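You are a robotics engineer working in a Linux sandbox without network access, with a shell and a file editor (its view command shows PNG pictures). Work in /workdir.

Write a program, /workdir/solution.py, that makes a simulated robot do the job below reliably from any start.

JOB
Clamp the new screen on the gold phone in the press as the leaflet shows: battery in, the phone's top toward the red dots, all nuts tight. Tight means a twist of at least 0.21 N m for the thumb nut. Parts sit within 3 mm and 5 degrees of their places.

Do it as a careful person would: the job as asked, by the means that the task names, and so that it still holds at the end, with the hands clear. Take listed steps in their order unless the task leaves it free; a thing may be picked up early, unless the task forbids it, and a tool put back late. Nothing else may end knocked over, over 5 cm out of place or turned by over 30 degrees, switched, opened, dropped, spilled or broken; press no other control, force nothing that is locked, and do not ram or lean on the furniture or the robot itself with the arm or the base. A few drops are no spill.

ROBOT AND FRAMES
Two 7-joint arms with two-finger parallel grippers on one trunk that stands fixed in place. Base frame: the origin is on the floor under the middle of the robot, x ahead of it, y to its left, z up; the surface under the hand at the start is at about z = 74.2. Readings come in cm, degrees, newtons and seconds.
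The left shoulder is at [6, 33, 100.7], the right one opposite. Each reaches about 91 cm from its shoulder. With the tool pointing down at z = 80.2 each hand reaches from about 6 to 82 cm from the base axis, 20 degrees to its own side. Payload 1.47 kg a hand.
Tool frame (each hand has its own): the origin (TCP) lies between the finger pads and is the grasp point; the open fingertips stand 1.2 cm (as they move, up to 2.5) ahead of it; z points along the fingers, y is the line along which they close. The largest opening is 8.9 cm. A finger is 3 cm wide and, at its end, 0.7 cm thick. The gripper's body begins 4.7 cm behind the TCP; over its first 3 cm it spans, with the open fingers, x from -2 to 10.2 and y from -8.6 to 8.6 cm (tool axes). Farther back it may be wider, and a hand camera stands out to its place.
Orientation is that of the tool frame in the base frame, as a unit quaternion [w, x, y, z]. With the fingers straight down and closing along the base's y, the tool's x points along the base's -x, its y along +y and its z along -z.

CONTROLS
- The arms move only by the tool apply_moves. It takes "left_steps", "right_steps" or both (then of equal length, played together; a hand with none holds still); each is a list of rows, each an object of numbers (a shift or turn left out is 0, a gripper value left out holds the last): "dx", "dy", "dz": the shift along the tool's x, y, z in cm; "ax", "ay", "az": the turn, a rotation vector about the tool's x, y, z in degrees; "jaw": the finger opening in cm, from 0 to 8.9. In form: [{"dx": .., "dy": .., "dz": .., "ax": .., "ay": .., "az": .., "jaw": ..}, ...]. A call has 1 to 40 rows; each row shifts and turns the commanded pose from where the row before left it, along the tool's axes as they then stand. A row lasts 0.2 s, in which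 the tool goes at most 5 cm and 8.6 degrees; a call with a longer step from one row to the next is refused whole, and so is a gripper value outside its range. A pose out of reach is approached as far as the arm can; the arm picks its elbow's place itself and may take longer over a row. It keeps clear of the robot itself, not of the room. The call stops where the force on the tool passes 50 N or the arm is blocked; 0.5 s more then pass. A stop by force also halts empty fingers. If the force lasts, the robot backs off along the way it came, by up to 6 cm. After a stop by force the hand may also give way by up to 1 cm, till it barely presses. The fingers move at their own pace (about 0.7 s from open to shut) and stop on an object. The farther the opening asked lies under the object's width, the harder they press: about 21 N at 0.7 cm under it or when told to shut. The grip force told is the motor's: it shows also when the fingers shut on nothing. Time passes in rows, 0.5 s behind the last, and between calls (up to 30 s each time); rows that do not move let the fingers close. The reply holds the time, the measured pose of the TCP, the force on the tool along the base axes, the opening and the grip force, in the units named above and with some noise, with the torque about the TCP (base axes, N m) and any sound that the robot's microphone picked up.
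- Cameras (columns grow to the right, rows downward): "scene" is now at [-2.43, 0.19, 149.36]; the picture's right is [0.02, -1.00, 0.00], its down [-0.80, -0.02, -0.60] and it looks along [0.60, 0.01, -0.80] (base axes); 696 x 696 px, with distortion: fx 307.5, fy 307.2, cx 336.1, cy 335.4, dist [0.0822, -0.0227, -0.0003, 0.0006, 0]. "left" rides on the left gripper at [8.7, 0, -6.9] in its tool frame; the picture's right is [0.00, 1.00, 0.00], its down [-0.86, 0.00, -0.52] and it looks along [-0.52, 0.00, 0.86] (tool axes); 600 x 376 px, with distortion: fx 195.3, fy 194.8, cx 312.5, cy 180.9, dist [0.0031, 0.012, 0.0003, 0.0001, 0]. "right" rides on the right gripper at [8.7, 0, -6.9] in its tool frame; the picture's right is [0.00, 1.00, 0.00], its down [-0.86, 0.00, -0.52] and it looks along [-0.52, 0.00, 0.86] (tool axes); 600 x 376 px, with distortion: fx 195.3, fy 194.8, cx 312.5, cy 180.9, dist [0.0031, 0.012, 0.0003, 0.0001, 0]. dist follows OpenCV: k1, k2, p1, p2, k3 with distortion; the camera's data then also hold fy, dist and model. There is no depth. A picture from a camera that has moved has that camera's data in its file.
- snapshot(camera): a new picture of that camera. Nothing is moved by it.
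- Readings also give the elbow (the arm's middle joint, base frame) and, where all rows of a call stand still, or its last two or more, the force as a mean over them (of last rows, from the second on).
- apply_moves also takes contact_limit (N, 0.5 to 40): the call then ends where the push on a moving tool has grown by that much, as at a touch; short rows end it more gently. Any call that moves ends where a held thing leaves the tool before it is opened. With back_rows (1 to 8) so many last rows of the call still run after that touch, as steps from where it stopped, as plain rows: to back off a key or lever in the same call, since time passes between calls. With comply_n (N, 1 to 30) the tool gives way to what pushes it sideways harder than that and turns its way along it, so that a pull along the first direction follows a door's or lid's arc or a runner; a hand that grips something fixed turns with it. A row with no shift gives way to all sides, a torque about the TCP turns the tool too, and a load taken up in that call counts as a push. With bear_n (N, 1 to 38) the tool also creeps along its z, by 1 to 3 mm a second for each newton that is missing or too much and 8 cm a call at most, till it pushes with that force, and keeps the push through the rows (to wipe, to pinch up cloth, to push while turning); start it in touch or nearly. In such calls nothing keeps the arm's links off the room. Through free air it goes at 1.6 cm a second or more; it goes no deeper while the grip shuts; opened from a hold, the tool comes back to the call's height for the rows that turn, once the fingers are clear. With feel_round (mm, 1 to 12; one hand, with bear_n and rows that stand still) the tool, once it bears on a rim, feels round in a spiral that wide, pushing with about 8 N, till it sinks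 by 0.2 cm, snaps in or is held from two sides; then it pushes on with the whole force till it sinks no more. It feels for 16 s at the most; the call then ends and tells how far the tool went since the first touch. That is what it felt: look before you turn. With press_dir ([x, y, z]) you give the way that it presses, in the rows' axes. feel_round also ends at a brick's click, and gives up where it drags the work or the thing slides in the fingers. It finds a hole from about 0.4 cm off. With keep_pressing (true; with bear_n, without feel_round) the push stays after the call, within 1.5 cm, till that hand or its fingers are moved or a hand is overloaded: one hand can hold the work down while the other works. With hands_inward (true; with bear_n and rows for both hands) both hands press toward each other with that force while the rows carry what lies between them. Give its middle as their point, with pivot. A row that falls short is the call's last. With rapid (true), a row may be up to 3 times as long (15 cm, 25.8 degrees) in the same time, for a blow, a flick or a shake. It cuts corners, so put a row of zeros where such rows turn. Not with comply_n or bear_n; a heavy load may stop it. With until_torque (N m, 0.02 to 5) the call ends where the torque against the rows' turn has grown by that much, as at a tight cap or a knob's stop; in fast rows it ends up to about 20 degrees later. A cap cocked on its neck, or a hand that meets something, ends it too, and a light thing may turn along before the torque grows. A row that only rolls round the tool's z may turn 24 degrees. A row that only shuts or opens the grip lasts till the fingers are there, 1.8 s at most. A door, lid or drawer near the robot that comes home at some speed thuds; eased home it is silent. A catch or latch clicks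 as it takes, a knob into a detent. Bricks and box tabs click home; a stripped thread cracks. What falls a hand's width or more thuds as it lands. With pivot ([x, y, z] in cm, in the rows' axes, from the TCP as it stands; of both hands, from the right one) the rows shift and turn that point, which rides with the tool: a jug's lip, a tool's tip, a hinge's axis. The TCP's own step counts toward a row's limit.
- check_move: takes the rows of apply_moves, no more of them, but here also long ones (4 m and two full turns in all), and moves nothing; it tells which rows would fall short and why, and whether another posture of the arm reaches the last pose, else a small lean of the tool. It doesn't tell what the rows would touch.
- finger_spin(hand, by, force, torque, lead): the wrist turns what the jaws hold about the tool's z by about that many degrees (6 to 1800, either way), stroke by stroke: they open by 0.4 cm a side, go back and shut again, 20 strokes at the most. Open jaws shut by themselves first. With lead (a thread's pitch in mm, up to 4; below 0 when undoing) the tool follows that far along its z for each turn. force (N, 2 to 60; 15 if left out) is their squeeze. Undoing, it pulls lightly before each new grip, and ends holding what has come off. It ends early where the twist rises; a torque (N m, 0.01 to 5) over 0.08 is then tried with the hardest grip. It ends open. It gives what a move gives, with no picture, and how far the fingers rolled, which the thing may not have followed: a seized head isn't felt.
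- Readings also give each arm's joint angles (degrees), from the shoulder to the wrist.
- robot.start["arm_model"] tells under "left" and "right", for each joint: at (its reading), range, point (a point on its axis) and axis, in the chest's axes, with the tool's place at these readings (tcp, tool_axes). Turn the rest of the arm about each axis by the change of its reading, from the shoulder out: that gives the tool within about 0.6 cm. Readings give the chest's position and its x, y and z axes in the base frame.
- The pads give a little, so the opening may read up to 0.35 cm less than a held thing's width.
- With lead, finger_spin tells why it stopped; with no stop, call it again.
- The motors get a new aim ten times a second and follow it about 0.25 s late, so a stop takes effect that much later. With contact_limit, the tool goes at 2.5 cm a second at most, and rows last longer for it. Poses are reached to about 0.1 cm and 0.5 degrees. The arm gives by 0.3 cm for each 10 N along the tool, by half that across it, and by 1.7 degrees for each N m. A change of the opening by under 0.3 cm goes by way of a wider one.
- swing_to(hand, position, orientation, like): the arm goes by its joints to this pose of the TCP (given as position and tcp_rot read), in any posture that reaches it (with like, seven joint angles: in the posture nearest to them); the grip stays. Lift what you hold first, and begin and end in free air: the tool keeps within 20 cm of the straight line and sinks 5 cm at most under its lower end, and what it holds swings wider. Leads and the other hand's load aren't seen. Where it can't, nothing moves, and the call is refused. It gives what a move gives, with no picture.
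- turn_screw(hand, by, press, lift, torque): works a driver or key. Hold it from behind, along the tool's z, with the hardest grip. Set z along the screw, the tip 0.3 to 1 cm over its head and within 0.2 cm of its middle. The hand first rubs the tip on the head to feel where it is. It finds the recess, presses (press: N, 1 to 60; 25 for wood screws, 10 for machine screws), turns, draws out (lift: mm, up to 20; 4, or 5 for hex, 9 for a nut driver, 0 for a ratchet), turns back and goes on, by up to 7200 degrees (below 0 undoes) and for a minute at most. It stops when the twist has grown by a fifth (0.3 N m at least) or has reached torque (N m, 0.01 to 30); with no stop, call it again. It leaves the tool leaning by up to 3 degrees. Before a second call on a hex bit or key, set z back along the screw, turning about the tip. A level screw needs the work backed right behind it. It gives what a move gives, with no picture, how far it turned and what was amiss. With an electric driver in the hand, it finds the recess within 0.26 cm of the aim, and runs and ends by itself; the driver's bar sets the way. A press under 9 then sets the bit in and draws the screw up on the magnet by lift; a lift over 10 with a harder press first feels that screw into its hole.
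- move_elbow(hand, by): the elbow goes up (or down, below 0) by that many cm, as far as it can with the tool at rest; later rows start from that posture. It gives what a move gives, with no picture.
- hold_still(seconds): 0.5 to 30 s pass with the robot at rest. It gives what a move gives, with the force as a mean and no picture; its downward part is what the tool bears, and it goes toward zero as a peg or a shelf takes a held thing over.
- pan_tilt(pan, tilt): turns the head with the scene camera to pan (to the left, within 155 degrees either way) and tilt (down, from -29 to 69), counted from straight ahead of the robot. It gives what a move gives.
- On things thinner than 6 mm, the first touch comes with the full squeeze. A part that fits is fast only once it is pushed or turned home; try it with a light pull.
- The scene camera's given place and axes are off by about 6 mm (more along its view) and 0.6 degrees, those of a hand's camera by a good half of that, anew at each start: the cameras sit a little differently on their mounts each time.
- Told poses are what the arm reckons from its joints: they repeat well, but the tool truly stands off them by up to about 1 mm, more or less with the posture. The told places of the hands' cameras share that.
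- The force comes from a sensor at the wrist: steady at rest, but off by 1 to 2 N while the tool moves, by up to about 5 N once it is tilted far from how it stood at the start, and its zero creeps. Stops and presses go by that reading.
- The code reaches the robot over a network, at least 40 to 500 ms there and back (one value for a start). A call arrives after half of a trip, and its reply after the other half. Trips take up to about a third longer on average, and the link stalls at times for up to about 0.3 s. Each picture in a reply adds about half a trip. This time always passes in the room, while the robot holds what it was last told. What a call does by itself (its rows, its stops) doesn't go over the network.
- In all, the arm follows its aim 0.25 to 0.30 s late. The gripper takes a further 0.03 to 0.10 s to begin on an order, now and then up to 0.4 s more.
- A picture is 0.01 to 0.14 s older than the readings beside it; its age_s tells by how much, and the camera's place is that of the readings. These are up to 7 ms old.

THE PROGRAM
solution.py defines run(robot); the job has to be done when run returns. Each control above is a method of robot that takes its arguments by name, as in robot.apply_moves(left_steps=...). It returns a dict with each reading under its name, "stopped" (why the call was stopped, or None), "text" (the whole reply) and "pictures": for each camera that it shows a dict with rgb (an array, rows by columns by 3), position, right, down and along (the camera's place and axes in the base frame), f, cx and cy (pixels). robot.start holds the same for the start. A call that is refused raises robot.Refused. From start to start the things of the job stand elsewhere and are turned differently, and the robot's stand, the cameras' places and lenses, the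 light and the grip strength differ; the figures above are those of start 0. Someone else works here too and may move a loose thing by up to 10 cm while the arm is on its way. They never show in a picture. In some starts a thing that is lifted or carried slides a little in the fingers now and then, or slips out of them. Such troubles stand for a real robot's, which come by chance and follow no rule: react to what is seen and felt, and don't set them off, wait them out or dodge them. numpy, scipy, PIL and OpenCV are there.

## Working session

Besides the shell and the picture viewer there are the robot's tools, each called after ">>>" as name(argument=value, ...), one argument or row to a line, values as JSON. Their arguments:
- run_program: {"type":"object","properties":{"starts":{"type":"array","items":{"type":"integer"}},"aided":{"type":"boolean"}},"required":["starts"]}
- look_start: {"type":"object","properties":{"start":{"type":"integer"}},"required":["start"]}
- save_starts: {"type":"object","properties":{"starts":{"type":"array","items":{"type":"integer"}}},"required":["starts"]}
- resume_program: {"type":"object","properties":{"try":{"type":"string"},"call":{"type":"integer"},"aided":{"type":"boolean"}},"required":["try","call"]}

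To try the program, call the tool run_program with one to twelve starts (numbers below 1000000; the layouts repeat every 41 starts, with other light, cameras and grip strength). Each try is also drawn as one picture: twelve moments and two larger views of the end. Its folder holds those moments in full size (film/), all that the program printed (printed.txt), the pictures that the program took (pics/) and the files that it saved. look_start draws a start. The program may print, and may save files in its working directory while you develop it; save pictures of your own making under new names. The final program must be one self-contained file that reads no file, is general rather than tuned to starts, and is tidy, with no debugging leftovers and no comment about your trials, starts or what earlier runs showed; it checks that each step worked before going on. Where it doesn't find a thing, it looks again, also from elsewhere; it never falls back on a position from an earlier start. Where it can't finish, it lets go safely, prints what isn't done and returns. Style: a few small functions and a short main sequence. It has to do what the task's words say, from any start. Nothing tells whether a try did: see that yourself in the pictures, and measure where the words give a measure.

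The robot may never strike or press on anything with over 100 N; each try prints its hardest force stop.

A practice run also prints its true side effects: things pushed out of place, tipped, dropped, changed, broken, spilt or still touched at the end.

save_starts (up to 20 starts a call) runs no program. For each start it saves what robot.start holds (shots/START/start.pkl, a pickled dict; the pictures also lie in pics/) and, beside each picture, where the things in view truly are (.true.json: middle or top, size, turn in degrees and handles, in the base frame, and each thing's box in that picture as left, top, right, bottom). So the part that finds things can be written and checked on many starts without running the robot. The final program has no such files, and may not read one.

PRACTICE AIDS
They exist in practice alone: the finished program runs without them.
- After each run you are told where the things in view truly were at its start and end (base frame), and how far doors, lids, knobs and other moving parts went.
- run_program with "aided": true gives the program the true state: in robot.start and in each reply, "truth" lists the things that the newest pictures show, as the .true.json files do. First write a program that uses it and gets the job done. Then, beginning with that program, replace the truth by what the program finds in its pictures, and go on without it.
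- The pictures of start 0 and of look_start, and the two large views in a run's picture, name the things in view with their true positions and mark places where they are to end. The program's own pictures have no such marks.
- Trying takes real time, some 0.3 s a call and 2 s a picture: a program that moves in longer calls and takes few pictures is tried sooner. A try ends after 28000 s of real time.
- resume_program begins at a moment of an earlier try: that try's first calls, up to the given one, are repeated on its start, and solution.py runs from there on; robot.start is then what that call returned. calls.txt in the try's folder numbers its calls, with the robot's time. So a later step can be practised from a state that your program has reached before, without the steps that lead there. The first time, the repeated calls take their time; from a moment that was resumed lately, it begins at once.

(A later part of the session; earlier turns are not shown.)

```bash
cd /workdir && python dev/build.py && cat src/a_geometry.py src/b_models.py src/c_vision.py
```

```text
1546 lines
"""Clamp a new screen on the gold phone in the screen press, step by step as the leaflet shows.

Lengths are in cm and angles in degrees. A pose is a 4 x 4 matrix. A part's frame lies in the middle of its top face,
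x along its length. The press's frame lies in the middle of its plate's top, x toward the red dots.
"""
import contextlib
import functools
import itertools
import re

import cv2
import numpy as np
from scipy.optimize import least_squares
from scipy.spatial.transform import Rotation

inv = np.linalg.inv
norm = np.linalg.norm


# ---------------------------------------------------------------- poses and boxes

def frame(x=0.0, y=0.0, z=0.0, yaw=0.0, pitch=0.0, roll=0.0):
    """A shift, then turns about z, y and x."""
    (cy, cp, cr), (sy, sp, sr) = np.cos(np.radians([yaw, pitch, roll])), np.sin(np.radians([yaw, pitch, roll]))
    return np.array([[cy * cp, cy * sp * sr - sy * cr, cy * sp * cr + sy * sr, x],
                     [sy * cp, sy * sp * sr + cy * cr, sy * sp * cr - cy * sr, y],
                     [-sp, cp * sr, cp * cr, z], [0, 0, 0, 1]])


def pose_of(rotation, position):
    pose = np.eye(4)
    pose[:3, :3], pose[:3, 3] = Rotation.from_matrix(rotation).as_matrix(), position
    return pose


def carry(pose, points):
    return np.asarray(points) @ pose[:3, :3].T + pose[:3, 3]


def turn_of(rotation):
    return Rotation.from_matrix(rotation[:3, :3]).as_rotvec(degrees=True)


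def rotation_by(turn):
    return Rotation.from_rotvec(turn, degrees=True).as_matrix()


def wrap(angle, period=360):
    return (angle + period / 2) % period - period / 2


def yaw_of(pose):
    return np.degrees(np.arctan2(pose[1, 0], pose[0, 0]))


def lean_of(pose):
    return np.degrees(np.arccos(min(1.0, abs(pose[2, 2]))))


def level(pose):
    return frame(*pose[:3, 3], yaw_of(pose))


def apart(a, b):
    """The level distance between two poses."""
    return norm(a[:2, 3] - b[:2, 3])


def box(x, y, z, pose=np.eye(4)):
    """A box with these spans in a frame: its pose, with its half sizes in the spare row."""
    spans = np.array([x, y, z], float)
    result = pose @ frame(*spans.mean(1))
    result[3, :3] = abs(spans[:, 1] - spans[:, 0]) / 2
    return result


def carry_boxes(pose, boxes):
    boxes = np.array(boxes).reshape(-1, 4, 4)
    boxes[:, :3, :3], boxes[:, :3, 3] = pose[:3, :3] @ boxes[:, :3, :3], carry(pose, boxes[:, :3, 3])
    return boxes


def gap(first, second):
    """The least gap between two sets of boxes by separating axes; below 0 where they overlap."""
    first, second = np.asarray(first), np.asarray(second)
    near = norm(first[:, None, :3, 3] - second[None, :, :3, 3], axis=2) \
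        - norm(first[:, 3, :3], axis=1)[:, None] - norm(second[:, 3, :3], axis=1) < 3
    if not near.any():
        return 3.0
    a, b = first[np.nonzero(near)[0]], second[np.nonzero(near)[1]]
    u, v = a[:, :3, :3].transpose(0, 2, 1), b[:, :3, :3].transpose(0, 2, 1)
    axes = np.concatenate([u, v, np.cross(u[:, :, None], v[:, None]).reshape(-1, 9, 3)], axis=1)
    length = norm(axes, axis=2)
    spans = sum((abs(axes @ c[:, :3, :3]) * c[:, None, 3, :3]).sum(2) for c in (a, b))
    gaps = (abs((axes * (a - b)[:, None, :3, 3]).sum(2)) - spans) / np.maximum(length, 1e-3)
    return min(3.0, np.where(length > 1e-3, gaps, -99).max(1).min())


def distance(points, solid):
    """How far the nearest of the points lies from a box."""
    return norm(np.maximum(abs((points - solid[:3, 3]) @ solid[:3, :3]) - solid[3, :3], 0), axis=1).min()


def screened(points, eye, boxes):
    """Which points have a box between them and the eye."""
    boxes = np.asarray(boxes).reshape(-1, 4, 4)
    start = (points[None] - boxes[:, None, :3, 3]) @ boxes[:, :3, :3]
    way = (eye - points)[None] @ boxes[:, :3, :3] + 1e-9
    half = boxes[:, None, 3, :3]
    one, other = (-half - start) / way, (half - start) / way
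    enter, leave = np.minimum(one, other).max(2), np.maximum(one, other).min(2)
    return ((enter < leave) & (leave > 0.02) & (enter < 1)).any(0)


# ---------------------------------------------------------------- what the things look like

# Colour mixes that fall across an edge from its inside to its outside; ANY stands for any change of colour.
MIXES = np.array([[1, -1, 0], [0.5, 0.5, -1], [-1, 0, 1], [1, -1, 0], [0.33, 0.34, 0.33], [0, 0, 0]])
RED, YELLOW, BLUE, NOT_GREEN, LIGHT, ANY = range(6)
FULL_CONTRAST = np.array([0.3, 0.25, 0.25, 0.1, 0.1, 0.06])
# An edge lies on the top face; on its rim, which stands out on the sides far from the camera; on the bottom's rim,
# which does so on the near sides; or it bounds a shiny side. It shows by whether the top and that side are in view.
FACE, FAR, NEAR, SIDE = range(4)
SHOWS = np.array([[[0, 0], [1, 1]], [[0, 1], [1, 0]], [[1, 0], [0, 1]], [[0, 1], [0, 1]]], bool)
UPWARD = np.array([0, 1, -1, 0])


def edge(points, normals, z, mix, sign=1, side=FACE):
    """Rows of x, y, z, outward normal x and y, colour mix, sign of its fall, and side."""
    return np.column_stack(np.broadcast_arrays(*points.T, z, *normals.T, mix, sign, side)).astype(float)


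def circle(x, y, radius, mix, sign=1, z=0.0, side=FACE, count=16):
    angles = np.arange(count) * 2 * np.pi / count
    normals = np.column_stack([np.cos(angles), np.sin(angles)])
    return edge([x, y] + radius * normals, normals, z, mix, sign, side)


def line(start, end, mix, sign=1, z=0.0, side=FACE, count=8):
    """A straight edge with its inside on the left."""
    way = np.subtract(end, start)
    points = start + np.linspace(0, 1, count)[:, None] * way
    return edge(points, np.tile([way[1], -way[0]], (count, 1)) / norm(way), z, mix, sign, side)


def mirrored(start, end, count):
    """A straight edge of a light thing, and its mirror image at the thing's other end."""
    return np.vstack([line(start, end, LIGHT, count=count),
                      line((-end[0], end[1]), (-start[0], start[1]), LIGHT, count=count)])


def oblong(x, y, length, width, mix, sign=1, z=0.0, side=FACE, corner=0.3, count=10):
    a, b = length / 2, width / 2
    c, d = a - corner, b - corner
    sides = [((a, -d), (a, d)), ((c, b), (-c, b)), ((-a, d), (-a, -d)), ((-c, -b), (c, -b))]
    return np.vstack([line(np.add(p, (x, y)), np.add(q, (x, y)), mix, sign, z, side, count) for p, q in sides])


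def outline(length, width, height, mix, sign=1, corner=0.7):
    """The silhouette of a slab: its top edges on the far sides and its bottom edges on the near ones."""
    return np.vstack([oblong(0, 0, length, width, mix, sign, 0, FAR, corner),
                      oblong(0, 0, length, width, mix, sign, -height, NEAR, corner)])


def blob(length, width, z):
    """A yellow patch of about this size: its long normals make it compare colours well inside and well outside."""
    return circle(0, 0, 0.5, YELLOW, z=z) * (length, width, 1, 3, 3, 1, 1, 1)


def pit(x, y, length, width, depth):
    """The three dark sides of the phone's bright bay: at its floor on the far sides, at its brim on the near ones."""
    edges = np.vstack([oblong(x, y, length, width, LIGHT, 1, z, side, 0.5) for z, side in ((-depth, FAR), (0, NEAR))])
    return edges[edges[:, 4] > -0.5]


class Shape:
    """A kind of thing, or a way in which it lies: its size, the turn after which it looks the same (0: round),
    the groups of edges by which it is found, and those by which it is measured, given in the frame axes.
    A thing that has tipped over is set right by one of the rolls about its x."""

    def __init__(self, name, size, period, marks, details=(), instead=(), axes=np.eye(4), rolls=()):
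        self.name, self.size, self.height, self.period = name, size, size[2], period
        self.marks, self.rolls = marks, rolls
        edges = np.vstack(instead or [*marks, *details])
        self.points, self.normals, self.up = carry(axes, edges[:, :3]), edges[:, 3:5] @ axes[:3, :2].T, axes[:3, 2]
        self.mixes, self.signs, self.sides = edges[:, 5:].astype(int).T

    def settled(self, pose):
        """The pose, made level unless it clearly leans; the lean of a small or tipped thing is seen less well."""
        return level(pose) if lean_of(pose) < (15 if self.rolls else 4 if self.size[0] > 3 else 12) else pose

    def boxes(self, pose):
        a, b, z = self.size[0] / 2, self.size[1] / 2, (-self.height, 0)
        if self is STOP:
            return [box((-a, a), (-b, b), z, pose)] + [box((s * 2.97, s * a), (b, 2.45), z, pose) for s in (1, -1)]
        if self.period == 0:
            return [box((-a, a), (-0.58 * a, 0.58 * a), z, pose @ frame(yaw=yaw)) for yaw in (0, 60, 120)]
        return [box((-a, a), (-b, b), z, pose)]


LONG, WIDE = 12.38, 5.78
STUDS = [(3.8, 4.8), (-3.8, -4.8), (3.8, -4.8), (-3.8, 4.8)]
PINS = [(7.5, 2.0), (7.5, -2.0), (-7.5, 2.0), (-7.5, -2.0)]
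TABLE, MAT, TRAY, PIN_TOP, STOP_TOP, STUD_TOP = -1.4, -1.2, 0.07, 1.1, 2.3, 6.1

PRESS = Shape("press", (18.54, 12.96, 1.2), 360,
              [circle(7.6, 5.2, 0.8, RED, count=20), circle(7.6, -5.2, 0.8, RED, count=20),
               oblong(0, 0, 18.54, 12.96, NOT_GREEN, side=FAR, corner=0.9, count=20)],
              [circle(x, y, 0.75, LIGHT, z=2.85, count=20) for x, y in STUDS]
              + [circle(x, y, 0.325, LIGHT, z=6.12, side=FAR, count=14) for x, y in STUDS]
              + [circle(x, y, 0.28, LIGHT, z=1.01, count=10) for x, y in PINS]
              + [circle(0, y, 0.46, LIGHT, z=-0.53, count=12) for y in (7.7, -7.7)])
STOP = Shape("end stop", (7.4, 2.4, 2.3), 360,
             [circle(2, -0.05, 0.345, LIGHT, -1, count=12), circle(-2, -0.05, 0.345, LIGHT, -1, count=12),
              np.vstack([mirrored((3.7, -0.9), (3.7, 2.1), 5),
                         line((-3.4, -1.2), (3.4, -1.2), LIGHT), line((2.6, 1.2), (-2.6, 1.2), LIGHT)]),
              np.vstack([mirrored((2.975, 2.2), (2.975, 1.5), 3), mirrored((3.45, 2.45), (3.2, 2.45), 2)])])
PAD = Shape("silicone pad", (LONG, WIDE, 0.5), 180, [outline(LONG, WIDE, 0.5, RED)])
PHONE = Shape("phone", (LONG, WIDE, 0.6), 360, [circle(5.09, -1.68, 0.4, RED), pit(-0.48, -0.89, 8.78, 3.6, 0.42)],
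              [line((5.81, -2.0), (5.81, 2.0), YELLOW, -1, -0.2), line((5.0, 2.44), (-5.0, 2.44), YELLOW, -1)])
BATTERY = Shape("battery", (8.6, 3.35, 0.4), 360,
                [oblong(3.89, 0, 0.74, 2.42, RED, corner=0.22, count=9),
                 oblong(0, 0, 8.54, 3.36, ANY, side=FAR, count=7)])
SCREEN = Shape("screen", (LONG, WIDE, 0.3), 360,
               [oblong(5.37, -1.79, 1.11, 1.05, RED, corner=0.25, count=4), oblong(0, 0, 9.02, 5.08, LIGHT, -1),
                oblong(0, 0, LONG, WIDE, LIGHT, side=FAR, corner=1.0)])
PLATE = Shape("press plate", (LONG, WIDE, 1.0), 180, [oblong(0, 0, LONG, WIDE, ANY, corner=0.7)],
              [oblong(0, 0, LONG, WIDE, ANY, z=-1.0, side=NEAR, corner=0.7)])
PLATE_OVER_PAD = Shape("press plate over the red pad", PLATE.size, 180,
                       [oblong(0, 0, LONG, WIDE, ANY, side=FAR, corner=0.7),
                        oblong(0, 0, LONG, WIDE, RED, -1, -1.0, NEAR, 0.7)])
BAR = Shape("clamp bar", (12.2, 2.0, 1.2), 180,
            [circle(4.8, 0, 0.48, BLUE, -1), circle(-4.8, 0, 0.48, BLUE, -1),
             oblong(0, 0, 12.2, 2.0, BLUE, corner=0.4)])
BUFFER = Shape("rubber buffer", (1.9, 1.9, 1.0), 0,
               [circle(0, 0, 0.945, YELLOW, side=FAR, count=32), circle(0, 0, 0.42, YELLOW, -1, count=24)],
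               [circle(0, 0, 0.925, YELLOW, z=-1.0, side=NEAR, count=32)])
NUT_DISC = Shape("disc of a thumb nut", (2.76, 2.76, 1.0), 0, [circle(0, 0, 1.375, ANY, count=36)])
NUT_BORE = Shape("bore of a thumb nut", (0.81, 0.81, 1.5), 0, [circle(0, 0, 0.405, LIGHT, -1, count=20)])
NUT = Shape("thumb nut", (2.76, 2.76, 1.5), 0,
            [circle(0, 0, 1.375, YELLOW, count=32), circle(0, 0, 0.405, YELLOW, -1, count=24)],
            instead=NUT_DISC.marks + NUT_BORE.marks)
STOP_ON_EARS = Shape("end stop on its ears", (7.4, 2.3, 3.65), 180, [oblong(0, 0, 7.4, 2.3, LIGHT)], rolls=(55, -55))
STOP_ON_BACK = Shape("end stop on its back", (7.4, 2.3, 3.65), 180,
                     [mirrored((3.7, -0.9), (3.7, 0.9), 6),
                      np.vstack([mirrored((3.15, -1.15), (3.5, -1.15), 3), mirrored((3.5, 1.15), (3.15, 1.15), 3)]),
                      np.vstack([line((-2.5, -1.15), (2.5, -1.15), LIGHT, z=-1.25),
                                 line((2.5, 1.15), (-2.5, 1.15), LIGHT, z=-1.25)])], rolls=(55, -55))
BAR_ON_SIDE = Shape("clamp bar on its side", (12.2, 1.2, 2.0), 180, [outline(12.2, 1.2, 2.0, BLUE, corner=0.3)],
                    rolls=(45, -45))
BUFFER_ON_RIM = Shape("rubber buffer on its rim", (1.9, 1.0, 1.9), 180, [blob(1.9, 1.4, -0.95)],
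                      instead=[circle(0, 0, 0.945, YELLOW, 1, z, side, 28) for z, side in ((0, FAR), (-1, NEAR))],
                      axes=frame(0, -0.5, -0.95, roll=90), rolls=(45, -45))
NUT_ON_RIM = Shape("thumb nut on its rim", (2.76, 2.0, 2.76), 360, [blob(2.76, 2.0, -1.38)],
                   instead=[circle(0, 0, radius, ANY, 1, z, SIDE, int(24 * radius))
                            for radius, z in ((1.38, 0), (1.38, -1), (0.7, -1.5))],
                   axes=frame(0, -0.5, -1.38, roll=90), rolls=(-80,))
NUT_HUB_UP = Shape("thumb nut with its hub up", NUT.size, 0, [circle(0, 0, 1.375, YELLOW, z=-0.5, count=32)],
                   instead=[circle(0, 0, 1.375, ANY, z=-0.5, count=36), *NUT_BORE.marks], rolls=(84, -84))
LEAFLET_CORNER = Shape("leaflet", (12, 12, 0), 360, [line((0.5, 0), (6, 0), LIGHT), line((0, 6), (0, 0.5), LIGHT)],
                       [line((7, 0), (18, 0), LIGHT), line((0, 30), (0, 7), LIGHT, count=16)])
TIPPED = {STOP: (STOP_ON_EARS, STOP_ON_BACK), BAR: (BAR_ON_SIDE,), BUFFER: (BUFFER_ON_RIM,), NUT: (NUT_ON_RIM,)}
FLATS = (PAD, PHONE, BATTERY, SCREEN, PLATE)
NEEDED = {STOP: 2, PAD: 2, PHONE: 1, BATTERY: 1, SCREEN: 1, PLATE: 1, BAR: 2, BUFFER: 4, NUT: 4}
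RACKED_PHONES = box((-9.3, 9.3), (-52.8, -44.4), (TABLE, 14.2))
LEAFLET_LEAN = 28.8


def leaflet(x, y, width):
    """The room that a leaflet and its stand take, from its lower right corner on."""
    return box((0, 10), (0, width), (0, 30.3), frame(x, y, TABLE, pitch=LEAFLET_LEAN))


def furniture():
    """What stands round the press and must not be touched, the press's plate, and the studs and pins on that."""
    rack = [box((-11, 10.5), (-53.5, -44), (TABLE, 2.2)), RACKED_PHONES]
    dock = [box((-12, 16), (-110, -56), (TABLE, 3)), leaflet(20.4, -100, 46)]
    walls = [box((41, 60), (-110, 70), (TABLE, 80)), box((-70, 60), (55, 70), (TABLE, 80))]
    table = [box((-70, 60), (-110, 70), (-10, TABLE - 0.6))]
    plate = [box((-9.27, 9.27), (-6.48, 6.48), (MAT, -0.4)), box((-1, 1), (-8.7, 8.7), (MAT, -0.5))]
    posts = [box((-r, r), (-r, r), (0, top), frame(*place)) for places, r, top
             in ((STUDS, 0.72, 2.8), (STUDS, 0.38, STUD_TOP), (PINS, 0.3, PIN_TOP)) for place in places]
    return table + rack + dock + walls, plate, posts


ROOM, PRESS_PLATE, POSTS = furniture()

# ---------------------------------------------------------------- seeing

class View:
    """A hand camera's picture with the camera's and the tool's pose, and the boxes that hide things in it."""

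    def __init__(self, picture, camera, tool, blinds, gains):
        self.picture, self.camera, self.tool, self.blinds = picture, camera, tool, list(blinds)
        self.rgb = (picture["rgb"] * gains).astype(np.float32)

    def project(self, points):
        p, local = self.picture, carry(inv(self.camera), points)
        x, y = np.clip(local[:, :2] / np.maximum(local[:, 2:], 0.1), -4, 4).T
        (k1, k2, p1, p2, k3), r2 = p["dist"], x * x + y * y
        scale = 1 + r2 * (k1 + r2 * (k2 + r2 * k3))
        return np.column_stack([p["f"] * (x * scale + 2 * p1 * x * y + p2 * (r2 + 2 * x * x)) + p["cx"],
                                p["fy"] * (y * scale + p1 * (r2 + 2 * y * y) + 2 * p2 * x * y) + p["cy"]])

    def colours(self, pixels):
        """The colours at a 2-D array of pixel places."""
        return cv2.remap(self.rgb, pixels.astype(np.float32), None, cv2.INTER_CUBIC, borderMode=cv2.BORDER_REPLICATE)

    def shows(self, points, blinds=()):
        pixels, size = self.project(points), np.array(self.rgb.shape[1::-1])
        inside = ((pixels > 4) & (pixels < size - 5)).all(1)
        return inside & ~screened(points, self.camera[:3, 3], [*self.blinds, *blinds])


def white_balance(rgb):
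    """Gains that make the bench, the largest pale surface in view, grey."""
    pixels = rgb[::4, ::4].reshape(-1, 3).astype(float)
    pale = pixels[(np.ptp(pixels, axis=1) < 0.3 * pixels.max(1)) & (pixels.min(1) > 70) & (pixels.max(1) < 245)]
    grey = np.median(pale, axis=0) if len(pale) else np.ones(3)
    return grey.mean() / grey


class Edges:
    """For each of a shape's edge points in view, the strongest edge of the picture within reach pixels of it."""

    def __init__(self, view, shape, pose, reach, blinds=()):
        points, normals, up = carry(pose, shape.points), shape.normals @ pose[:3, :3].T, pose[:3, :3] @ shape.up
        to_eye, pixels = view.camera[:3, 3] - points, view.project(points)
        facing = SHOWS[shape.sides, 1 * (to_eye @ up > 0), 1 * ((to_eye * normals).sum(1) > 0)]
        along, outward = (view.project(points + 0.02 * way) - pixels
                          for way in (np.cross(up, normals), normals + UPWARD[shape.sides, None] * up))
        across = along[:, ::-1] * [1, -1] / (norm(along, axis=1)[:, None] + 1e-9)
        across *= np.sign((outward * across).sum(1))[:, None]
        steps = np.arange(-reach - 1, reach + 1.1, 0.25)
        profile = view.colours(pixels[:, None] + steps[:, None] * across[:, None])
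        fall = profile[:, :-8] - profile[:, 8:]
        strength = np.where(shape.mixes[:, None] == ANY, norm(fall, axis=2) / 1.7,
                            (fall * MIXES[shape.mixes, None]).sum(2) * shape.signs[:, None])
        best = strength.argmax(1)
        peak = np.clip(best, 1, strength.shape[1] - 2)
        before, top, after = (strength[np.arange(len(best)), peak + k] for k in (-1, 0, 1))
        shift = steps[peak + 4] + 0.125 * np.clip((before - after) / (before - 2 * top + after - 1e-9), -1, 1)
        shown = facing & view.shows(points, blinds)
        real = shown & (best == peak) & (top > 8)
        self.view, self.expected = view, max(shown.sum(), 0.6 * facing.sum())
        self.points, self.across = shape.points[real], across[real]
        self.pixels = pixels[real] + shift[real, None] * self.across

    def misses(self, pose):
        """How many pixels the shape's edges lie off those of the picture if it has this pose."""
        return ((self.view.project(carry(pose, self.points)) - self.pixels) * self.across).sum(1)


def soften(misses, scale):
    return scale * np.arctan(misses / scale)


def fit(views, shape, guess, spread, blinds=(), yaw=0.0, reaches=(4, 3, 2, 1.5)):
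    """The pose near the guess that fits the edges best, and the share of the shape's edges that agree with it.

    spread tells how far the guess may be off in x, y, z, yaw, pitch and roll, in its own axes turned by yaw."""
    def moved(change):
        return guess @ frame(yaw=yaw) @ frame(*change * spread) @ frame(yaw=-yaw)

    def misses(change):
        pose = moved(change)
        return np.concatenate([edges.misses(pose) for edges in found])

    change = np.zeros(6)
    for reach in reaches:
        found = [Edges(view, shape, moved(change), reach, blinds) for view in views]
        if len(misses(change)) < 12:
            return guess, 0.0
        change = least_squares(lambda c: np.r_[soften(misses(c), reach / 2), 0.6 * c], change, max_nfev=10).x
    return moved(change), (abs(misses(change)) < 0.8).sum() / sum(edges.expected for edges in found)


def best_fit(views, shape, guesses, spread, blinds=(), yaw=0.0):
    return max((fit(views, shape, guess, spread, blinds, yaw) for guess in guesses), key=lambda result: result[1])


def enough(shape, quality, needed):
    """Whether enough of the shape's edges agree; those of the press plate are faint against its board."""
    return quality > needed - 0.12 * (shape is PLATE)


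def plausible(view, shape, pose):
    """The press plate has no marks but its outline, which other things share; its face has to be plain grey."""
    if shape is not PLATE:
        return True
    points = carry(pose, [(x, y, 0) for x in np.linspace(-5, 5, 7) for y in np.linspace(-2.2, 2.2, 4)])
    colours = view.colours(view.project(points)[None])[0]
    return ((np.ptp(colours, axis=1) < 0.16 * colours.max(1)) & (colours.min(1) > 65)).mean() > 0.75


def match(view, shape, plane, span, yaws, cell):
    """Maps, over a patch of a plane, of how well the shape's marks show there, and at which yaw they do best."""
    rim = int((norm(shape.size[:2]) / 2 + 1.5) / cell)
    xs, ys = ((np.arange(-rim, round(2 * s / cell) + rim + 1) * cell - s) for s in span)
    grid = np.stack(np.meshgrid(xs, ys, [0.0], indexing="ij"), -1).reshape(-1, 3)
    rows, columns = len(xs) - 2 * rim, len(ys) - 2 * rim

    @functools.cache
    def from_above(z):
        return view.colours(view.project(carry(plane @ frame(z=z), grid)).reshape(len(xs), len(ys), 2))

    @functools.cache
    def contrast(z, mix, sign, step):
        inner, outer = np.roll(from_above(z), step, (0, 1)), np.roll(from_above(z), np.negative(step), (0, 1))
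        fall = norm(inner - outer, axis=2) / 1.7 if mix == ANY else sign * (inner - outer) @ MIXES[mix]
        return np.clip(fall / ((inner + outer).mean(2) + 30) / FULL_CONTRAST[mix], -0.5, 1).astype(np.float32)

    best, best_yaw = np.zeros((rows, columns), np.float32), np.zeros((rows, columns))
    for yaw in yaws:
        turn, score = frame(yaw=yaw)[:2, :2].T, np.ones_like(best)
        for mark in shape.marks:
            z, mark, total = mark[:, 2].max(), mark[mark[:, 7] != NEAR], np.zeros_like(best)
            places = np.rint(mark[:, :2] @ turn / cell).astype(int) + rim
            steps = np.rint(mark[:, 3:5] @ turn * max(1.2, 0.2 / cell)).astype(int)
            for (i, j), step, (mix, sign) in zip(places, steps, mark[:, 5:7].astype(int)):
                total += contrast(z, mix, sign, tuple(step))[i:i + rows, j:j + columns]
            score *= np.maximum(total / len(mark), 0)
        best_yaw[score > best], best = yaw, np.maximum(best, score)
    return best ** (1 / len(shape.marks)), best_yaw


def detect(view, shape, plane, span, turn=180, cell=0.2, count=1):
    """The best places for the shape within span and turn of a pose, as (score, pose), the best first."""
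    turn = min(turn, shape.period / 2)
    score, yaw = match(view, shape, plane, span, np.arange(-turn, turn + 1, 3), cell)
    found = []
    while len(found) < count and score.max() > 0.3:
        i, j = np.unravel_index(score.argmax(), score.shape)
        found.append((float(score[i, j]), plane @ frame(i * cell - span[0], j * cell - span[1], 0, yaw[i, j])))
        cv2.circle(score, (int(j), int(i)), int(0.8 * shape.size[1] / cell), 0, -1)
    return found
```

```bash
cd /workdir && cat src/d_arm.py src/e_bench.py
```

```text
# ---------------------------------------------------------------- the arms

DOWN = frame(roll=180)
OPEN = 8.9
LENS = (8.7, 0, -6.9)
STEP, TURN_STEP = 0.1, 0.573


class Trouble(Exception):
    """A step did not work."""


def tips(width):
    """How far the fingertips stand ahead of the TCP at this opening."""
    return np.sqrt(5.5 ** 2 - (width / 2 - 0.9) ** 2) - 2.99


@functools.cache
def hand_boxes(width):
    """The fingers, their links, the body, the wrist and, last, the camera, in the tool's frame."""
    tip, y = tips(width), width / 2
    fingers = [box((-1.5, 1.5), (side * y, side * (y + thick)), (tip - end, tip - start)) for side in (1, -1)
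               for thick, start, end in ((0.7, 0, 0.9), (1.4, 0.9, 4), (3.2, 4, 6.5), (4.3, 6.5, 10))]
    return fingers + [box((-2.2, 2.2), (-5.2, 5.2), (-8, -4.7)), box((-5.5, 4), (-5.2, 5.2), (-18, -8)),
                      box((-7, 7), (-7, 7), (-32, -18)), box((2, 11.2), (-1.6, 1.6), (-11, -6.2))]


def hand_at(x, y, z, yaw=0.0, tilt=0.0):
    """A tool pose with the fingers down, leaning by tilt toward the camera's side, which lies at yaw."""
    return frame(x, y, z, yaw, -tilt) @ DOWN


def raised(pose, by):
    return frame(z=by) @ pose


HOMES = {1: hand_at(-2, 33, 26), -1: hand_at(-22, -40, 27)}


class Arm:
    """One arm with its camera. Poses are counted from origin, which is the press as this arm reckons it;
    until that is found, it is a place on the bench straight ahead."""

    def __init__(self, robot, side):
        self.robot, self.side, self.sign = robot, side, 1 if side == "left" else -1
        self.origin, self.mount_error, self.gains = frame(60, 0, 75.4), np.eye(4), np.ones(3)
        self.home, self.grip = HOMES[self.sign], None
        model = robot.start["arm_model"][side]
        chest = pose_of(np.transpose(robot.start["chest axes"]), robot.start["chest position"])
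        self.points, self.axes = carry(chest, model["point"]), model["axis"] @ chest[:3, :3].T
        self.rest, self.limits = np.array(model["at"]), np.array(model["range"])
        self.rest_tool = chest @ pose_of(np.transpose(model["tool_axes"]), model["tcp"])
        self.read(robot.start)
        self.told_aim = self.told

    def read(self, reply):
        turn = Rotation.from_quat(np.roll(reply[self.side + "_tcp_rot"], -1))
        self.told = pose_of(turn.as_matrix(), reply[self.side + "_position"])
        self.width, self.joints = reply[self.side + "_grip_width"], np.array(reply[self.side + "_joint angles"])
        self.reply = reply

    @property
    def pose(self):
        return inv(self.origin) @ self.told

    @property
    def aim(self):
        return inv(self.origin) @ self.told_aim

    @property
    def shoulder(self):
        return carry(inv(self.origin), self.points[0])

    def bearing(self, pose):
        """The direction from the shoulder to a pose."""
        x, y, _ = pose[:3, 3] - self.shoulder
        return np.degrees(np.arctan2(y, x))

    def forward(self, angles):
        """The tool's pose in the base frame, and a point and the direction of each joint's axis."""
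        pose, points, axes = np.eye(4), [], []
        for point, axis, angle in zip(self.points, self.axes, np.radians(angles - self.rest)):
            points.append(carry(pose, point))
            axes.append(pose[:3, :3] @ axis)
            turn = np.eye(4)
            turn[:3, :3] = cv2.Rodrigues(axis * angle)[0]
            turn[:3, 3] = point - turn[:3, :3] @ point
            pose = pose @ turn
        return pose @ self.rest_tool, np.array(points), np.array(axes)

    def solve(self, goal, angles):
        """The joint angles near these, the upper arm's roll kept, that bring the tool to a pose in the base frame."""
        angles, free = np.array(angles, float), [0, 1, 3, 4, 5, 6]
        for _ in range(25):
            tool, points, axes = self.forward(angles)
            error = np.r_[goal[:3, 3] - tool[:3, 3], 30 * cv2.Rodrigues(goal[:3, :3] @ tool[:3, :3].T)[0].ravel()]
            if abs(error).max() < 0.05:
                return angles
            slopes = np.c_[np.cross(axes, tool[:3, 3] - points), 30 * axes].T[:, free]
            change = np.linalg.solve(slopes.T @ slopes + np.eye(6), slopes.T @ error)
            angles[free] += np.degrees(change) / max(1, abs(change).max() / 0.5)
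        return None

    def at_ease(self, angles, slack, room):
        """Whether the joints have some way to spare, elbow and wrist are well bent, the elbow keeps off the side wall,
        and the middle line of the forearm has this much room to the phones in their rack."""
        spare = np.minimum(angles - self.limits[:, 0], self.limits[:, 1] - angles)
        leaning = -24 * np.sin(np.radians(angles[1] + 2 * slack))
        forearm = carry(inv(self.origin), np.linspace(*self.forward(angles)[1][3:5], 6))
        return ((spare > np.array([10, 10, 10, 2, 10, 10, 20]) * (1 - slack / 2)).all()
                and angles[3] > 38 - 10 * slack and angles[5] > 20 - 8 * slack
                and leaning < max(2, 40.5 - self.shoulder[1]) and distance(forearm, RACKED_PHONES) > room)

    def posture(self, pose, slack=0.0, room=8.0):
        """The joint angles that reach the pose with the elbow up, away from the other hand's home; else None.
        A slack of up to 1 lets the arm go nearer to its limits."""
        if apart(pose, HOMES[-self.sign]) < 20 - 3 * slack:
            return None
        bearing = self.bearing(pose)
        guess = -self.sign * bearing, 30, 0, 95, 0, 55, self.sign * wrap(yaw_of(pose) - bearing)
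        angles = self.solve(self.origin @ pose, guess)
        return angles if angles is not None and self.at_ease(angles, slack, room) else None

    def call(self, control, **arguments):
        """Runs one of the robot's controls and tells why it was stopped, if it was."""
        try:
            self.read(getattr(self.robot, control)(**arguments))
        except self.robot.Refused as refusal:
            raise Trouble(f"{control} was refused: {refusal}") from refusal
        stop = (self.reply["stopped"] or "out of reach" in self.reply["text"] and "a pose was out of reach"
                or self.grip and not self.loaded and "the held thing has left the fingers")
        if stop or control != "apply_moves" or "bear_n" in arguments:
            self.told_aim = self.told
        return stop or ""

    def play(self, rows, **limits):
        return self.call("apply_moves", **{self.side + "_steps": rows}, **limits)

    def glide(self, poses, **limits):
        """Goes through the poses, one row each; tells why it was stopped, if it was."""
        for first in range(0, len(poses), 40):
            rows = []
            for pose in poses[first:first + 40]:
                step = inv(self.aim) @ pose
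                row = np.round([*step[:3, 3], *turn_of(step)], 2)
                rows.append(dict(zip(("dx", "dy", "dz", "ax", "ay", "az"), row.tolist())))
                self.told_aim = self.told_aim @ pose_of(rotation_by(row[3:]), row[:3])
            if stop := self.play(rows, **limits):
                return stop
        return ""

    def follow(self, poses):
        if stop := self.glide(poses):
            raise Trouble(stop)

    def between(self, start, end, step=2.5):
        """Poses along a straight line; the hand turns the way that keeps the wrist off its stop."""
        yaws = [self.bearing(p) + wrap(yaw_of(p) - self.bearing(p)) for p in (start, end)]
        leans = [turn_of(frame(yaw=-yaw) @ p @ DOWN) for yaw, p in zip(yaws, (start, end))]
        turn = abs(yaws[1] - yaws[0]) + norm(leans[1] - leans[0])
        count = int(max(norm(end[:3, 3] - start[:3, 3]) / step - 0.01, turn / 8)) + 1
        return [frame(*place, yaw) @ pose_of(rotation_by(lean), 0) @ DOWN for place, yaw, lean in zip(
            *(np.linspace(*ends, count + 1)[1:] for ends in ((start[:3, 3], end[:3, 3]), yaws, leans)))]

    def move(self, pose, step=1.0):
        self.follow(self.between(self.aim, pose, step))

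    def rise_to(self, height):
        if self.aim[2, 3] < height:
            self.move(raised(self.aim, height - self.aim[2, 3]), 2)

    def align(self, pose, exactly=True):
        """Goes as near to the pose as the steps allow in which the arm takes its aim."""
        for _ in range(3 if exactly else 1):
            shift = np.round((pose - self.pose)[:3, 3] / STEP * 0.92) * STEP
            turn = np.round(turn_of(pose @ inv(self.pose)) / TURN_STEP * 0.8) * TURN_STEP
            if not shift[:2].any() and not turn.any() and abs(shift[2]) < 0.15:
                return
            self.move(pose_of(rotation_by(turn) @ self.aim[:3, :3], self.aim[:3, 3] + shift))

    def lower(self, *stages, limit=3):
        """Sinks straight down to each (height of the TCP, row length) in turn; tells whether it touched something."""
        poses = [self.aim]
        for height, step in stages:
            if height < poses[-1][2, 3]:
                poses += self.between(poses[-1], raised(poses[-1], height - poses[-1][2, 3]), step)
        return bool(self.glide(poses[1:], contact_limit=limit))

    def bear(self, rows, **options):
        """Plays the rows while pushing lightly straight down."""
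        self.play(rows, bear_n=5, press_dir=(-self.pose[2, :3]).round(3).tolist(), **options)

    def swing(self, pose, angles=None):
        """Goes by the joints, in free air, to the pose in this posture or the one with the elbow up."""
        angles, goal = self.posture(pose) if angles is None else angles, self.origin @ pose
        if angles is None:
            raise Trouble(f"the {self.side} arm cannot reach a place")
        self.call("swing_to", hand=self.side, position=goal[:3, 3].tolist(), like=angles.tolist(),
                  orientation=np.roll(Rotation.from_matrix(goal[:3, :3]).as_quat(), 1).tolist())

    def straighten(self):
        """Brings the elbow, which drifts as the hand moves, back up; in small steps, so that the tool stays put."""
        def elbow(joints):
            return self.forward(joints)[1][3, 2]

        pose, roll = self.aim, self.joints[2]
        for angle in np.linspace(roll, 0, int(abs(roll) / 14 + 0.5) + 1)[1:]:
            angles = self.solve(self.origin @ pose, [*self.joints[:2], angle, *self.joints[3:]])
            if angles is not None and abs(angles - self.joints).max() < 60 and elbow(angles) > elbow(self.joints) - 1:
                with contextlib.suppress(Trouble):
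                    self.swing(pose, angles)

    def unwind(self):
        """Rolls the hand back to the middle of the wrist's range."""
        roll = self.sign * self.joints[6]
        self.follow([self.aim @ frame(yaw=angle) for angle in np.linspace(0, roll, int(abs(roll) / 8) + 2)[1:]])

    def jaw(self, width):
        self.play([{"jaw": float(np.clip(width, 0, OPEN))}, {}])

    @property
    def loaded(self):
        return self.reply[self.side + "_grasp_force"] > 4 and self.width > 0.2

    def look(self):
        picture = self.robot.snapshot(camera=self.side)["pictures"][self.side]
        camera = pose_of(np.column_stack([picture[axis] for axis in ("right", "down", "along")]), picture["position"])
        hand = carry_boxes(self.pose, hand_boxes(round(self.width, 1))[:-1])
        return View(picture, inv(self.origin) @ camera @ self.mount_error, self.pose, hand, self.gains)


# ---------------------------------------------------------------- getting about the bench

HEIGHTS = (4.5, 6, 8, 9, 10, 11.5, 14, 18, 22, 27)


class Thing:
    """A part on the bench. Its shape is its kind unless it has tipped over. Merit tells how surely it was seen,
    and is 0 while it has to be looked for; berth is where it was first seen; misses are the tool poses from which
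    it could not be taken."""

    def __init__(self, kind, pose, merit):
        self.kind, self.shape, self.pose, self.merit, self.misses = kind, kind, pose, merit, []
        self.berth = level(pose) if merit else None

    @property
    def boxes(self):
        return self.shape.boxes(self.pose)


class Bench:
    """The arms, the parts that lie loose and those that are in the press."""

    def __init__(self, robot):
        self.left, self.right = self.arms = Arm(robot, "left"), Arm(robot, "right")
        self.loose, self.placed, self.leaflet = [], [], leaflet(19, -26, 52)

    @property
    def fixed(self):
        return [*ROOM, self.leaflet, *PRESS_PLATE]

    @property
    def busy(self):
        """The arm that is at work; the other one waits at its home."""
        return max(self.arms, key=lambda arm: apart(arm.pose, arm.home))

    def boxes(self, *but):
        """All that is known to be in the way, but for these things; the table comes first."""
        things = [thing for thing in self.placed + self.loose if thing.merit and thing not in but]
        return np.array(self.fixed + POSTS + [b for thing in things for b in thing.boxes])


def at_height(pose, height):
    return raised(pose, height - pose[2, 3])


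def profile(line, floors, free):
    """The poses of a line, each as little over its floor as it has to be to be free, with slopes between; else None."""
    heights = []
    for pose, floor in zip(line, floors):
        heights.append(next((z for z in np.unique(np.maximum(HEIGHTS, floor)) if free(at_height(pose, z))), None))
        if heights[-1] is None:
            return None
    index = np.arange(len(line))
    sloped = (heights - 2.5 * np.maximum(abs(index[:, None] - index) - 1, 0)).max(1)
    poses = [at_height(pose, z) for pose, z in zip(line, sloped)]
    return poses if all(free(pose) for pose, z in zip(poses, heights) if pose[2, 3] > z + 0.5) else None


def route(arm, start, goal, body, obstacles, slack=0.0, low=False):
    """A way to the goal on which the body, given in the tool's frame, stays clear: the poses up and across, and those
    down; None if there is none. A low way hugs the bench, so that a thing that slips does not fall far."""
    def clearance(pose):
        return gap(carry_boxes(pose, body), obstacles)

    def free(pose):
        return clearance(pose) > margin and (np.allclose(pose, start) or arm.posture(pose, slack, 10.5) is not None)

    needed = min(0.3, clearance(start), clearance(goal)) - 0.1
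    nearer = [frame(-10) @ start, frame(-10) @ goal]
    for margin, corners in itertools.product((0.75, 0.3), ([], nearer[:1], nearer[1:], nearer)):
        stops = [start, *corners, goal]
        line = [start] + [pose for a, b in zip(stops, stops[1:]) for pose in arm.between(a, b)]
        floors = [start[2, 3], *(0 if low else pose[2, 3] for pose in line[1:-1]), goal[2, 3]]
        if across := profile(line, floors, free):
            up, down = arm.between(start, across[0]), arm.between(across[-1], goal)
            if all(clearance(pose) > needed for pose in up + down):
                return up + across[1:], down
    return None


def travel(bench, arm, goal, thing=None, load=()):
    """Takes the hand, and the thing in it whose boxes are load, to the goal; the other hand makes room."""
    for other in bench.arms:
        if other is not arm and goal is not arm.home and apart(other.pose, other.home) > 2:
            travel(bench, other, other.home)
    body, obstacles = [*hand_boxes(round(arm.width, 1)), *load], bench.boxes(thing)
    home = at_height(arm.home, 6) if thing else arm.home
    for slack, stops in itertools.product((0.5, 1.2), ([arm.aim, goal], [arm.aim, home, goal])):
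        legs = [route(arm, a, b, body, obstacles, slack, bool(thing)) for a, b in zip(stops, stops[1:])]
        if all(legs):
            break
    else:
        raise Trouble(f"no free way for the {arm.side} hand")
    for over, down in legs:
        arm.follow(over)
        arm.straighten()
        if norm((down[-1] - arm.aim)[:3, 3]) > 0.2:
            arm.follow(down)
    if norm((arm.pose - goal)[:3, 3]) > 0.6:
        raise Trouble(f"the {arm.side} hand fell short")


# ---------------------------------------------------------------- finding the press and the parts

def find_press(bench):
    """Makes the press, as seen from afar, the origin of both arms."""
    for arm in bench.arms:
        arm.swing(arm.home)
        arm.gains = white_balance(arm.look().picture["rgb"])
    for arm, y in itertools.product(bench.arms, (10, -4)):
        arm.swing(hand_at(-2, y * arm.sign, 26, 0, 20))
        view = arm.look()
        for _, pose in detect(view, PRESS, frame(y=5), (18, 26), count=3):
            pose, quality = fit([view], PRESS, pose, (1, 1, 0.3, 3, 0.01, 0.01))
            if quality > 0.5:
                bench.left.origin = bench.right.origin = arm.origin @ level(pose)
                return
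        arm.swing(arm.home)
    raise Trouble("the press was not found")


def solve_mount(arm, sightings, press, z_spread):
    """Fits the camera's mount error and the press's pose to the press's edges in several views."""
    cameras = [edges.view.camera for edges in sightings]

    def misses(x):
        for edges, camera in zip(sightings, cameras):
            edges.view.camera = camera @ frame(*x[:6])
        pixels = np.concatenate([edges.misses(press @ frame(*x[6:])) for edges in sightings])
        return np.r_[soften(pixels, scale), x[8] / z_spread, 0.5 * x]

    x = np.zeros(10)
    for scale in (50, 1):
        x = least_squares(misses, x).x
    if np.median(abs(misses(x))) > 0.5:
        raise Trouble(f"the {arm.side} camera could not be set by the press")
    arm.mount_error, shift = arm.mount_error @ frame(*x[:6]), press @ frame(*x[6:])
    arm.origin = arm.origin @ shift
    for edges in sightings:
        edges.view.camera = inv(shift) @ edges.view.camera


def calibrate(bench, arm):
    """Looks at the press from several sides and touches its plate, so that hand and camera agree on where it is."""
    arm.origin = bench.left.origin
    sightings, plane, bearing = [], np.eye(4), arm.bearing(np.eye(4))
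    x, y = carry(frame(yaw=bearing), (-5, 0, 0))[:2]
    for z, turn, tilt in ((24, 0, 20), (14, -110, 0), (14, -40, 0), (14, 40, 0), (14, 110, 0)):
        travel(bench, arm, hand_at(x, y, z, bearing + turn, tilt))
        view = arm.look()
        for _, pose in detect(view, PRESS, plane, (2.5, 2.5), 6, 0.15):
            pose, quality = fit([view], PRESS, pose, (0.5, 0.5, 0.7, 2, 0.7, 0.7), POSTS, reaches=(6, 4, 3, 2))
            if quality > 0.4:
                sightings.append(Edges(view, PRESS, pose, 1.5, POSTS))
                plane = frame(z=pose[2, 3])
    if len(sightings) < 4:
        raise Trouble(f"the {arm.side} camera does not see the press")
    solve_mount(arm, sightings, np.eye(4), 0.1)
    arm.jaw(0)
    travel(bench, arm, hand_at(-7.2, 4.6 * arm.sign, tips(0) + 2))
    if not arm.lower((tips(0) + 0.8, 0.4), (tips(0) - 1, 0.1)):
        raise Trouble("the press's plate was not felt")
    solve_mount(arm, sightings, frame(z=arm.pose[2, 3] - tips(0)), 0.001)
    arm.move(raised(arm.aim, 9), 2.5)
    arm.jaw(OPEN)


def column(shape, pose):
    """A thing's boxes drawn up into the air over it."""
    boxes = carry_boxes(frame(z=1.5), shape.boxes(pose))
    boxes[:, 3, 2] += 1.5
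    return boxes


def spot(view, shape, fixed):
    """The things of a shape that the view shows lying flat on the bench or, the flat ones, on their board."""
    eye, things = view.camera[:3, 3], []
    plane = frame(eye[0], eye[1], shape.height + (TRAY if shape in FLATS else (MAT + TABLE) / 2))
    for score, pose in detect(view, shape, plane, (27, 27), count=12 if shape is PLATE else NEEDED[shape] + 4):
        pose, quality = fit([view], shape, pose, (0.5, 0.5, 0.1, 3, 0.01, 0.01), fixed, reaches=(2, 1.5))
        beside_press = abs(pose[0, 3]) > 9.3 or abs(pose[1, 3]) > 6.5
        if quality > 0.55 and beside_press and plausible(view, shape, pose) and gap(column(shape, pose), fixed) > -0.7:
            things.append(Thing(shape, pose, score * quality * (30 / norm(pose[:3, 3] - eye)) ** 0.3))
    return things


def look_over(bench, x, y, z, tilt):
    """A view from about this place, by a hand that gets there, is near, and need not reach far across."""
    def cost(choice):
        return abs(choice[0]) + apart(choice[1].pose, frame(x, y)) / 25 + max(0, -choice[1].sign * y - 10)

    for shift, arm in sorted(itertools.product((0, 4, -4, 8, -8, 12, -12, 16, -16), bench.arms), key=cost):
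        pose = hand_at(x + shift, y, z, 0, tilt)
        if arm.posture(pose) is not None and route(arm, pose, arm.home, hand_boxes(OPEN), bench.boxes()):
            if arm.width < OPEN - 1:
                arm.rise_to(10)
                arm.jaw(OPEN)
            travel(bench, arm, pose)
            return arm.look()
    raise Trouble("no hand gets to a place to look from")


def find_leaflet(bench, views):
    """Narrows the room that is kept for the leaflet to where it stands."""
    for _, pose in detect(views[0], LEAFLET_CORNER, frame(20.4, -21, TABLE, pitch=LEAFLET_LEAN - 90), (4, 10), 3):
        pose, quality = fit(views, LEAFLET_CORNER, pose, (1, 1, 1, 2, 0.01, 2))
        if quality > 0.7:
            bench.leaflet = leaflet(pose[0, 3] - 0.3, pose[1, 3] - 0.3, 42.6)


def survey(bench):
    """Looks over the whole bench for the loose things; of sightings that overlap, the surest counts."""
    places = ((0, -16), (12, -32), (-4, -36), (-22, -34), (-22, -12), (-22, 6), (0, 4), (-4, 24))
    views = [look_over(bench, x, y, 22, 35 if x > 10 else 25) for x, y in places]
    find_leaflet(bench, views[:2])
    seen = [thing for view in views for shape in NEEDED for thing in spot(view, shape, bench.fixed)]
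    for thing in sorted(seen, key=lambda thing: -thing.merit):
        room = column(thing.shape, thing.pose)
        overlaps = (gap(room, column(other.shape, other.pose)) < -0.7 for other in bench.loose)
        if sum(other.shape is thing.shape for other in bench.loose) < NEEDED[thing.shape] and not any(overlaps):
            bench.loose.append(thing)


def locate(bench, views, thing, shape, x, y):
    """The thing's pose and its quality as two views show it in this shape round this place, at any height and lean."""
    twins = [other for other in bench.loose + bench.placed if other.kind is thing.kind and other is not thing]
    blinds, taken = bench.boxes(thing), bench.fixed + [b for twin in twins for b in twin.boxes]

    def ranked(results, lean=42):
        fresh = [(pose, quality) for pose, quality in results
                 if lean_of(pose) < lean and plausible(views[0], shape, pose) and gap(shape.boxes(pose), taken) > -0.35]
        return sorted(fresh, key=lambda result: 0.02 * lean_of(result[0]) / shape.size[0] - result[1])

    planes = [frame(x, y, z + shape.height) for z in (-1.2, 0.3, 1.8, 3.3, 4.8, 6.3)]
    found = ranked(fit(views, shape, pose, (0.5, 0.5, 0.8, 4, 8, 8), blinds, reaches=(6, 4, 3, 2))
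                   for view, plane in itertools.product(views, planes)
                   for _, pose in detect(view, shape, plane, (14, 14), count=len(twins) + 3))
    turns, lean = [frame(pitch=pitch, roll=roll) for pitch in (0, -12, 12) for roll in (0, -15, 15)], 42
    if shape in (BUFFER_ON_RIM, NUT_ON_RIM):
        turns, lean = [frame(yaw=yaw) for yaw in range(0, shape.period, 30)], 13
    guesses = [guess for pose, _ in found[:4] for guess in [level(pose), *(pose @ turn for turn in turns)]]
    found = ranked((fit(views, shape, guess, (0.5, 0.5, 0.5, 4, 6, 6), blinds) for guess in guesses), lean)
    return found[0] if found else (thing.pose, 0.0)


def which_way_up(views, pose):
    """The shape and pose of a nut that lies flat: with its hub up, its bore opens well above its disc."""
    disc, bore = (fit(views, part, pose, (0.5, 0.5, 0.5, 0.01, 0.01, 0.01))[0] for part in (NUT_DISC, NUT_BORE))
    return (NUT_HUB_UP, disc @ frame(z=0.5)) if bore[2, 3] - disc[2, 3] > 0.19 else (NUT, pose)


def look_for(bench, thing):
    """Finds the thing anew: first round the place where it was last, then all over the bench.
    A tipped thing shows few marks, so a sighting of that counts for less."""
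    last, places, sightings = thing.pose[:2, 3], itertools.product((-22, 0, 20), (-32, -11, 10, 30)), []
    for x, y in [last, *sorted(places, key=lambda place: norm(place - last))]:
        views = [look_over(bench, x - 4, np.clip(y, -31, 30) + aside, 15, 20) for aside in (-5, 5)]
        for shape in (thing.kind, *TIPPED.get(thing.kind, ())):
            pose, quality = locate(bench, views, thing, shape, x, y)
            if quality > 0.68 and shape is not thing.kind:
                sightings.append((quality - 0.05, shape, shape.settled(pose)))
            elif enough(shape, quality, 0.62) and shape is thing.kind:
                pose = shape.settled(pose)
                sightings.append((quality, *(which_way_up(views, pose) if shape is NUT else (shape, pose))))
                break
        if any(merit > 0.7 for merit, _, _ in sightings):
            break
    if not sightings:
        raise Trouble(f"the {thing.kind.name} is not to be seen")
    thing.merit, thing.shape, thing.pose = max(sightings, key=lambda sighting: sighting[0])
    if thing.berth is None:
        thing.berth = level(thing.pose)
```

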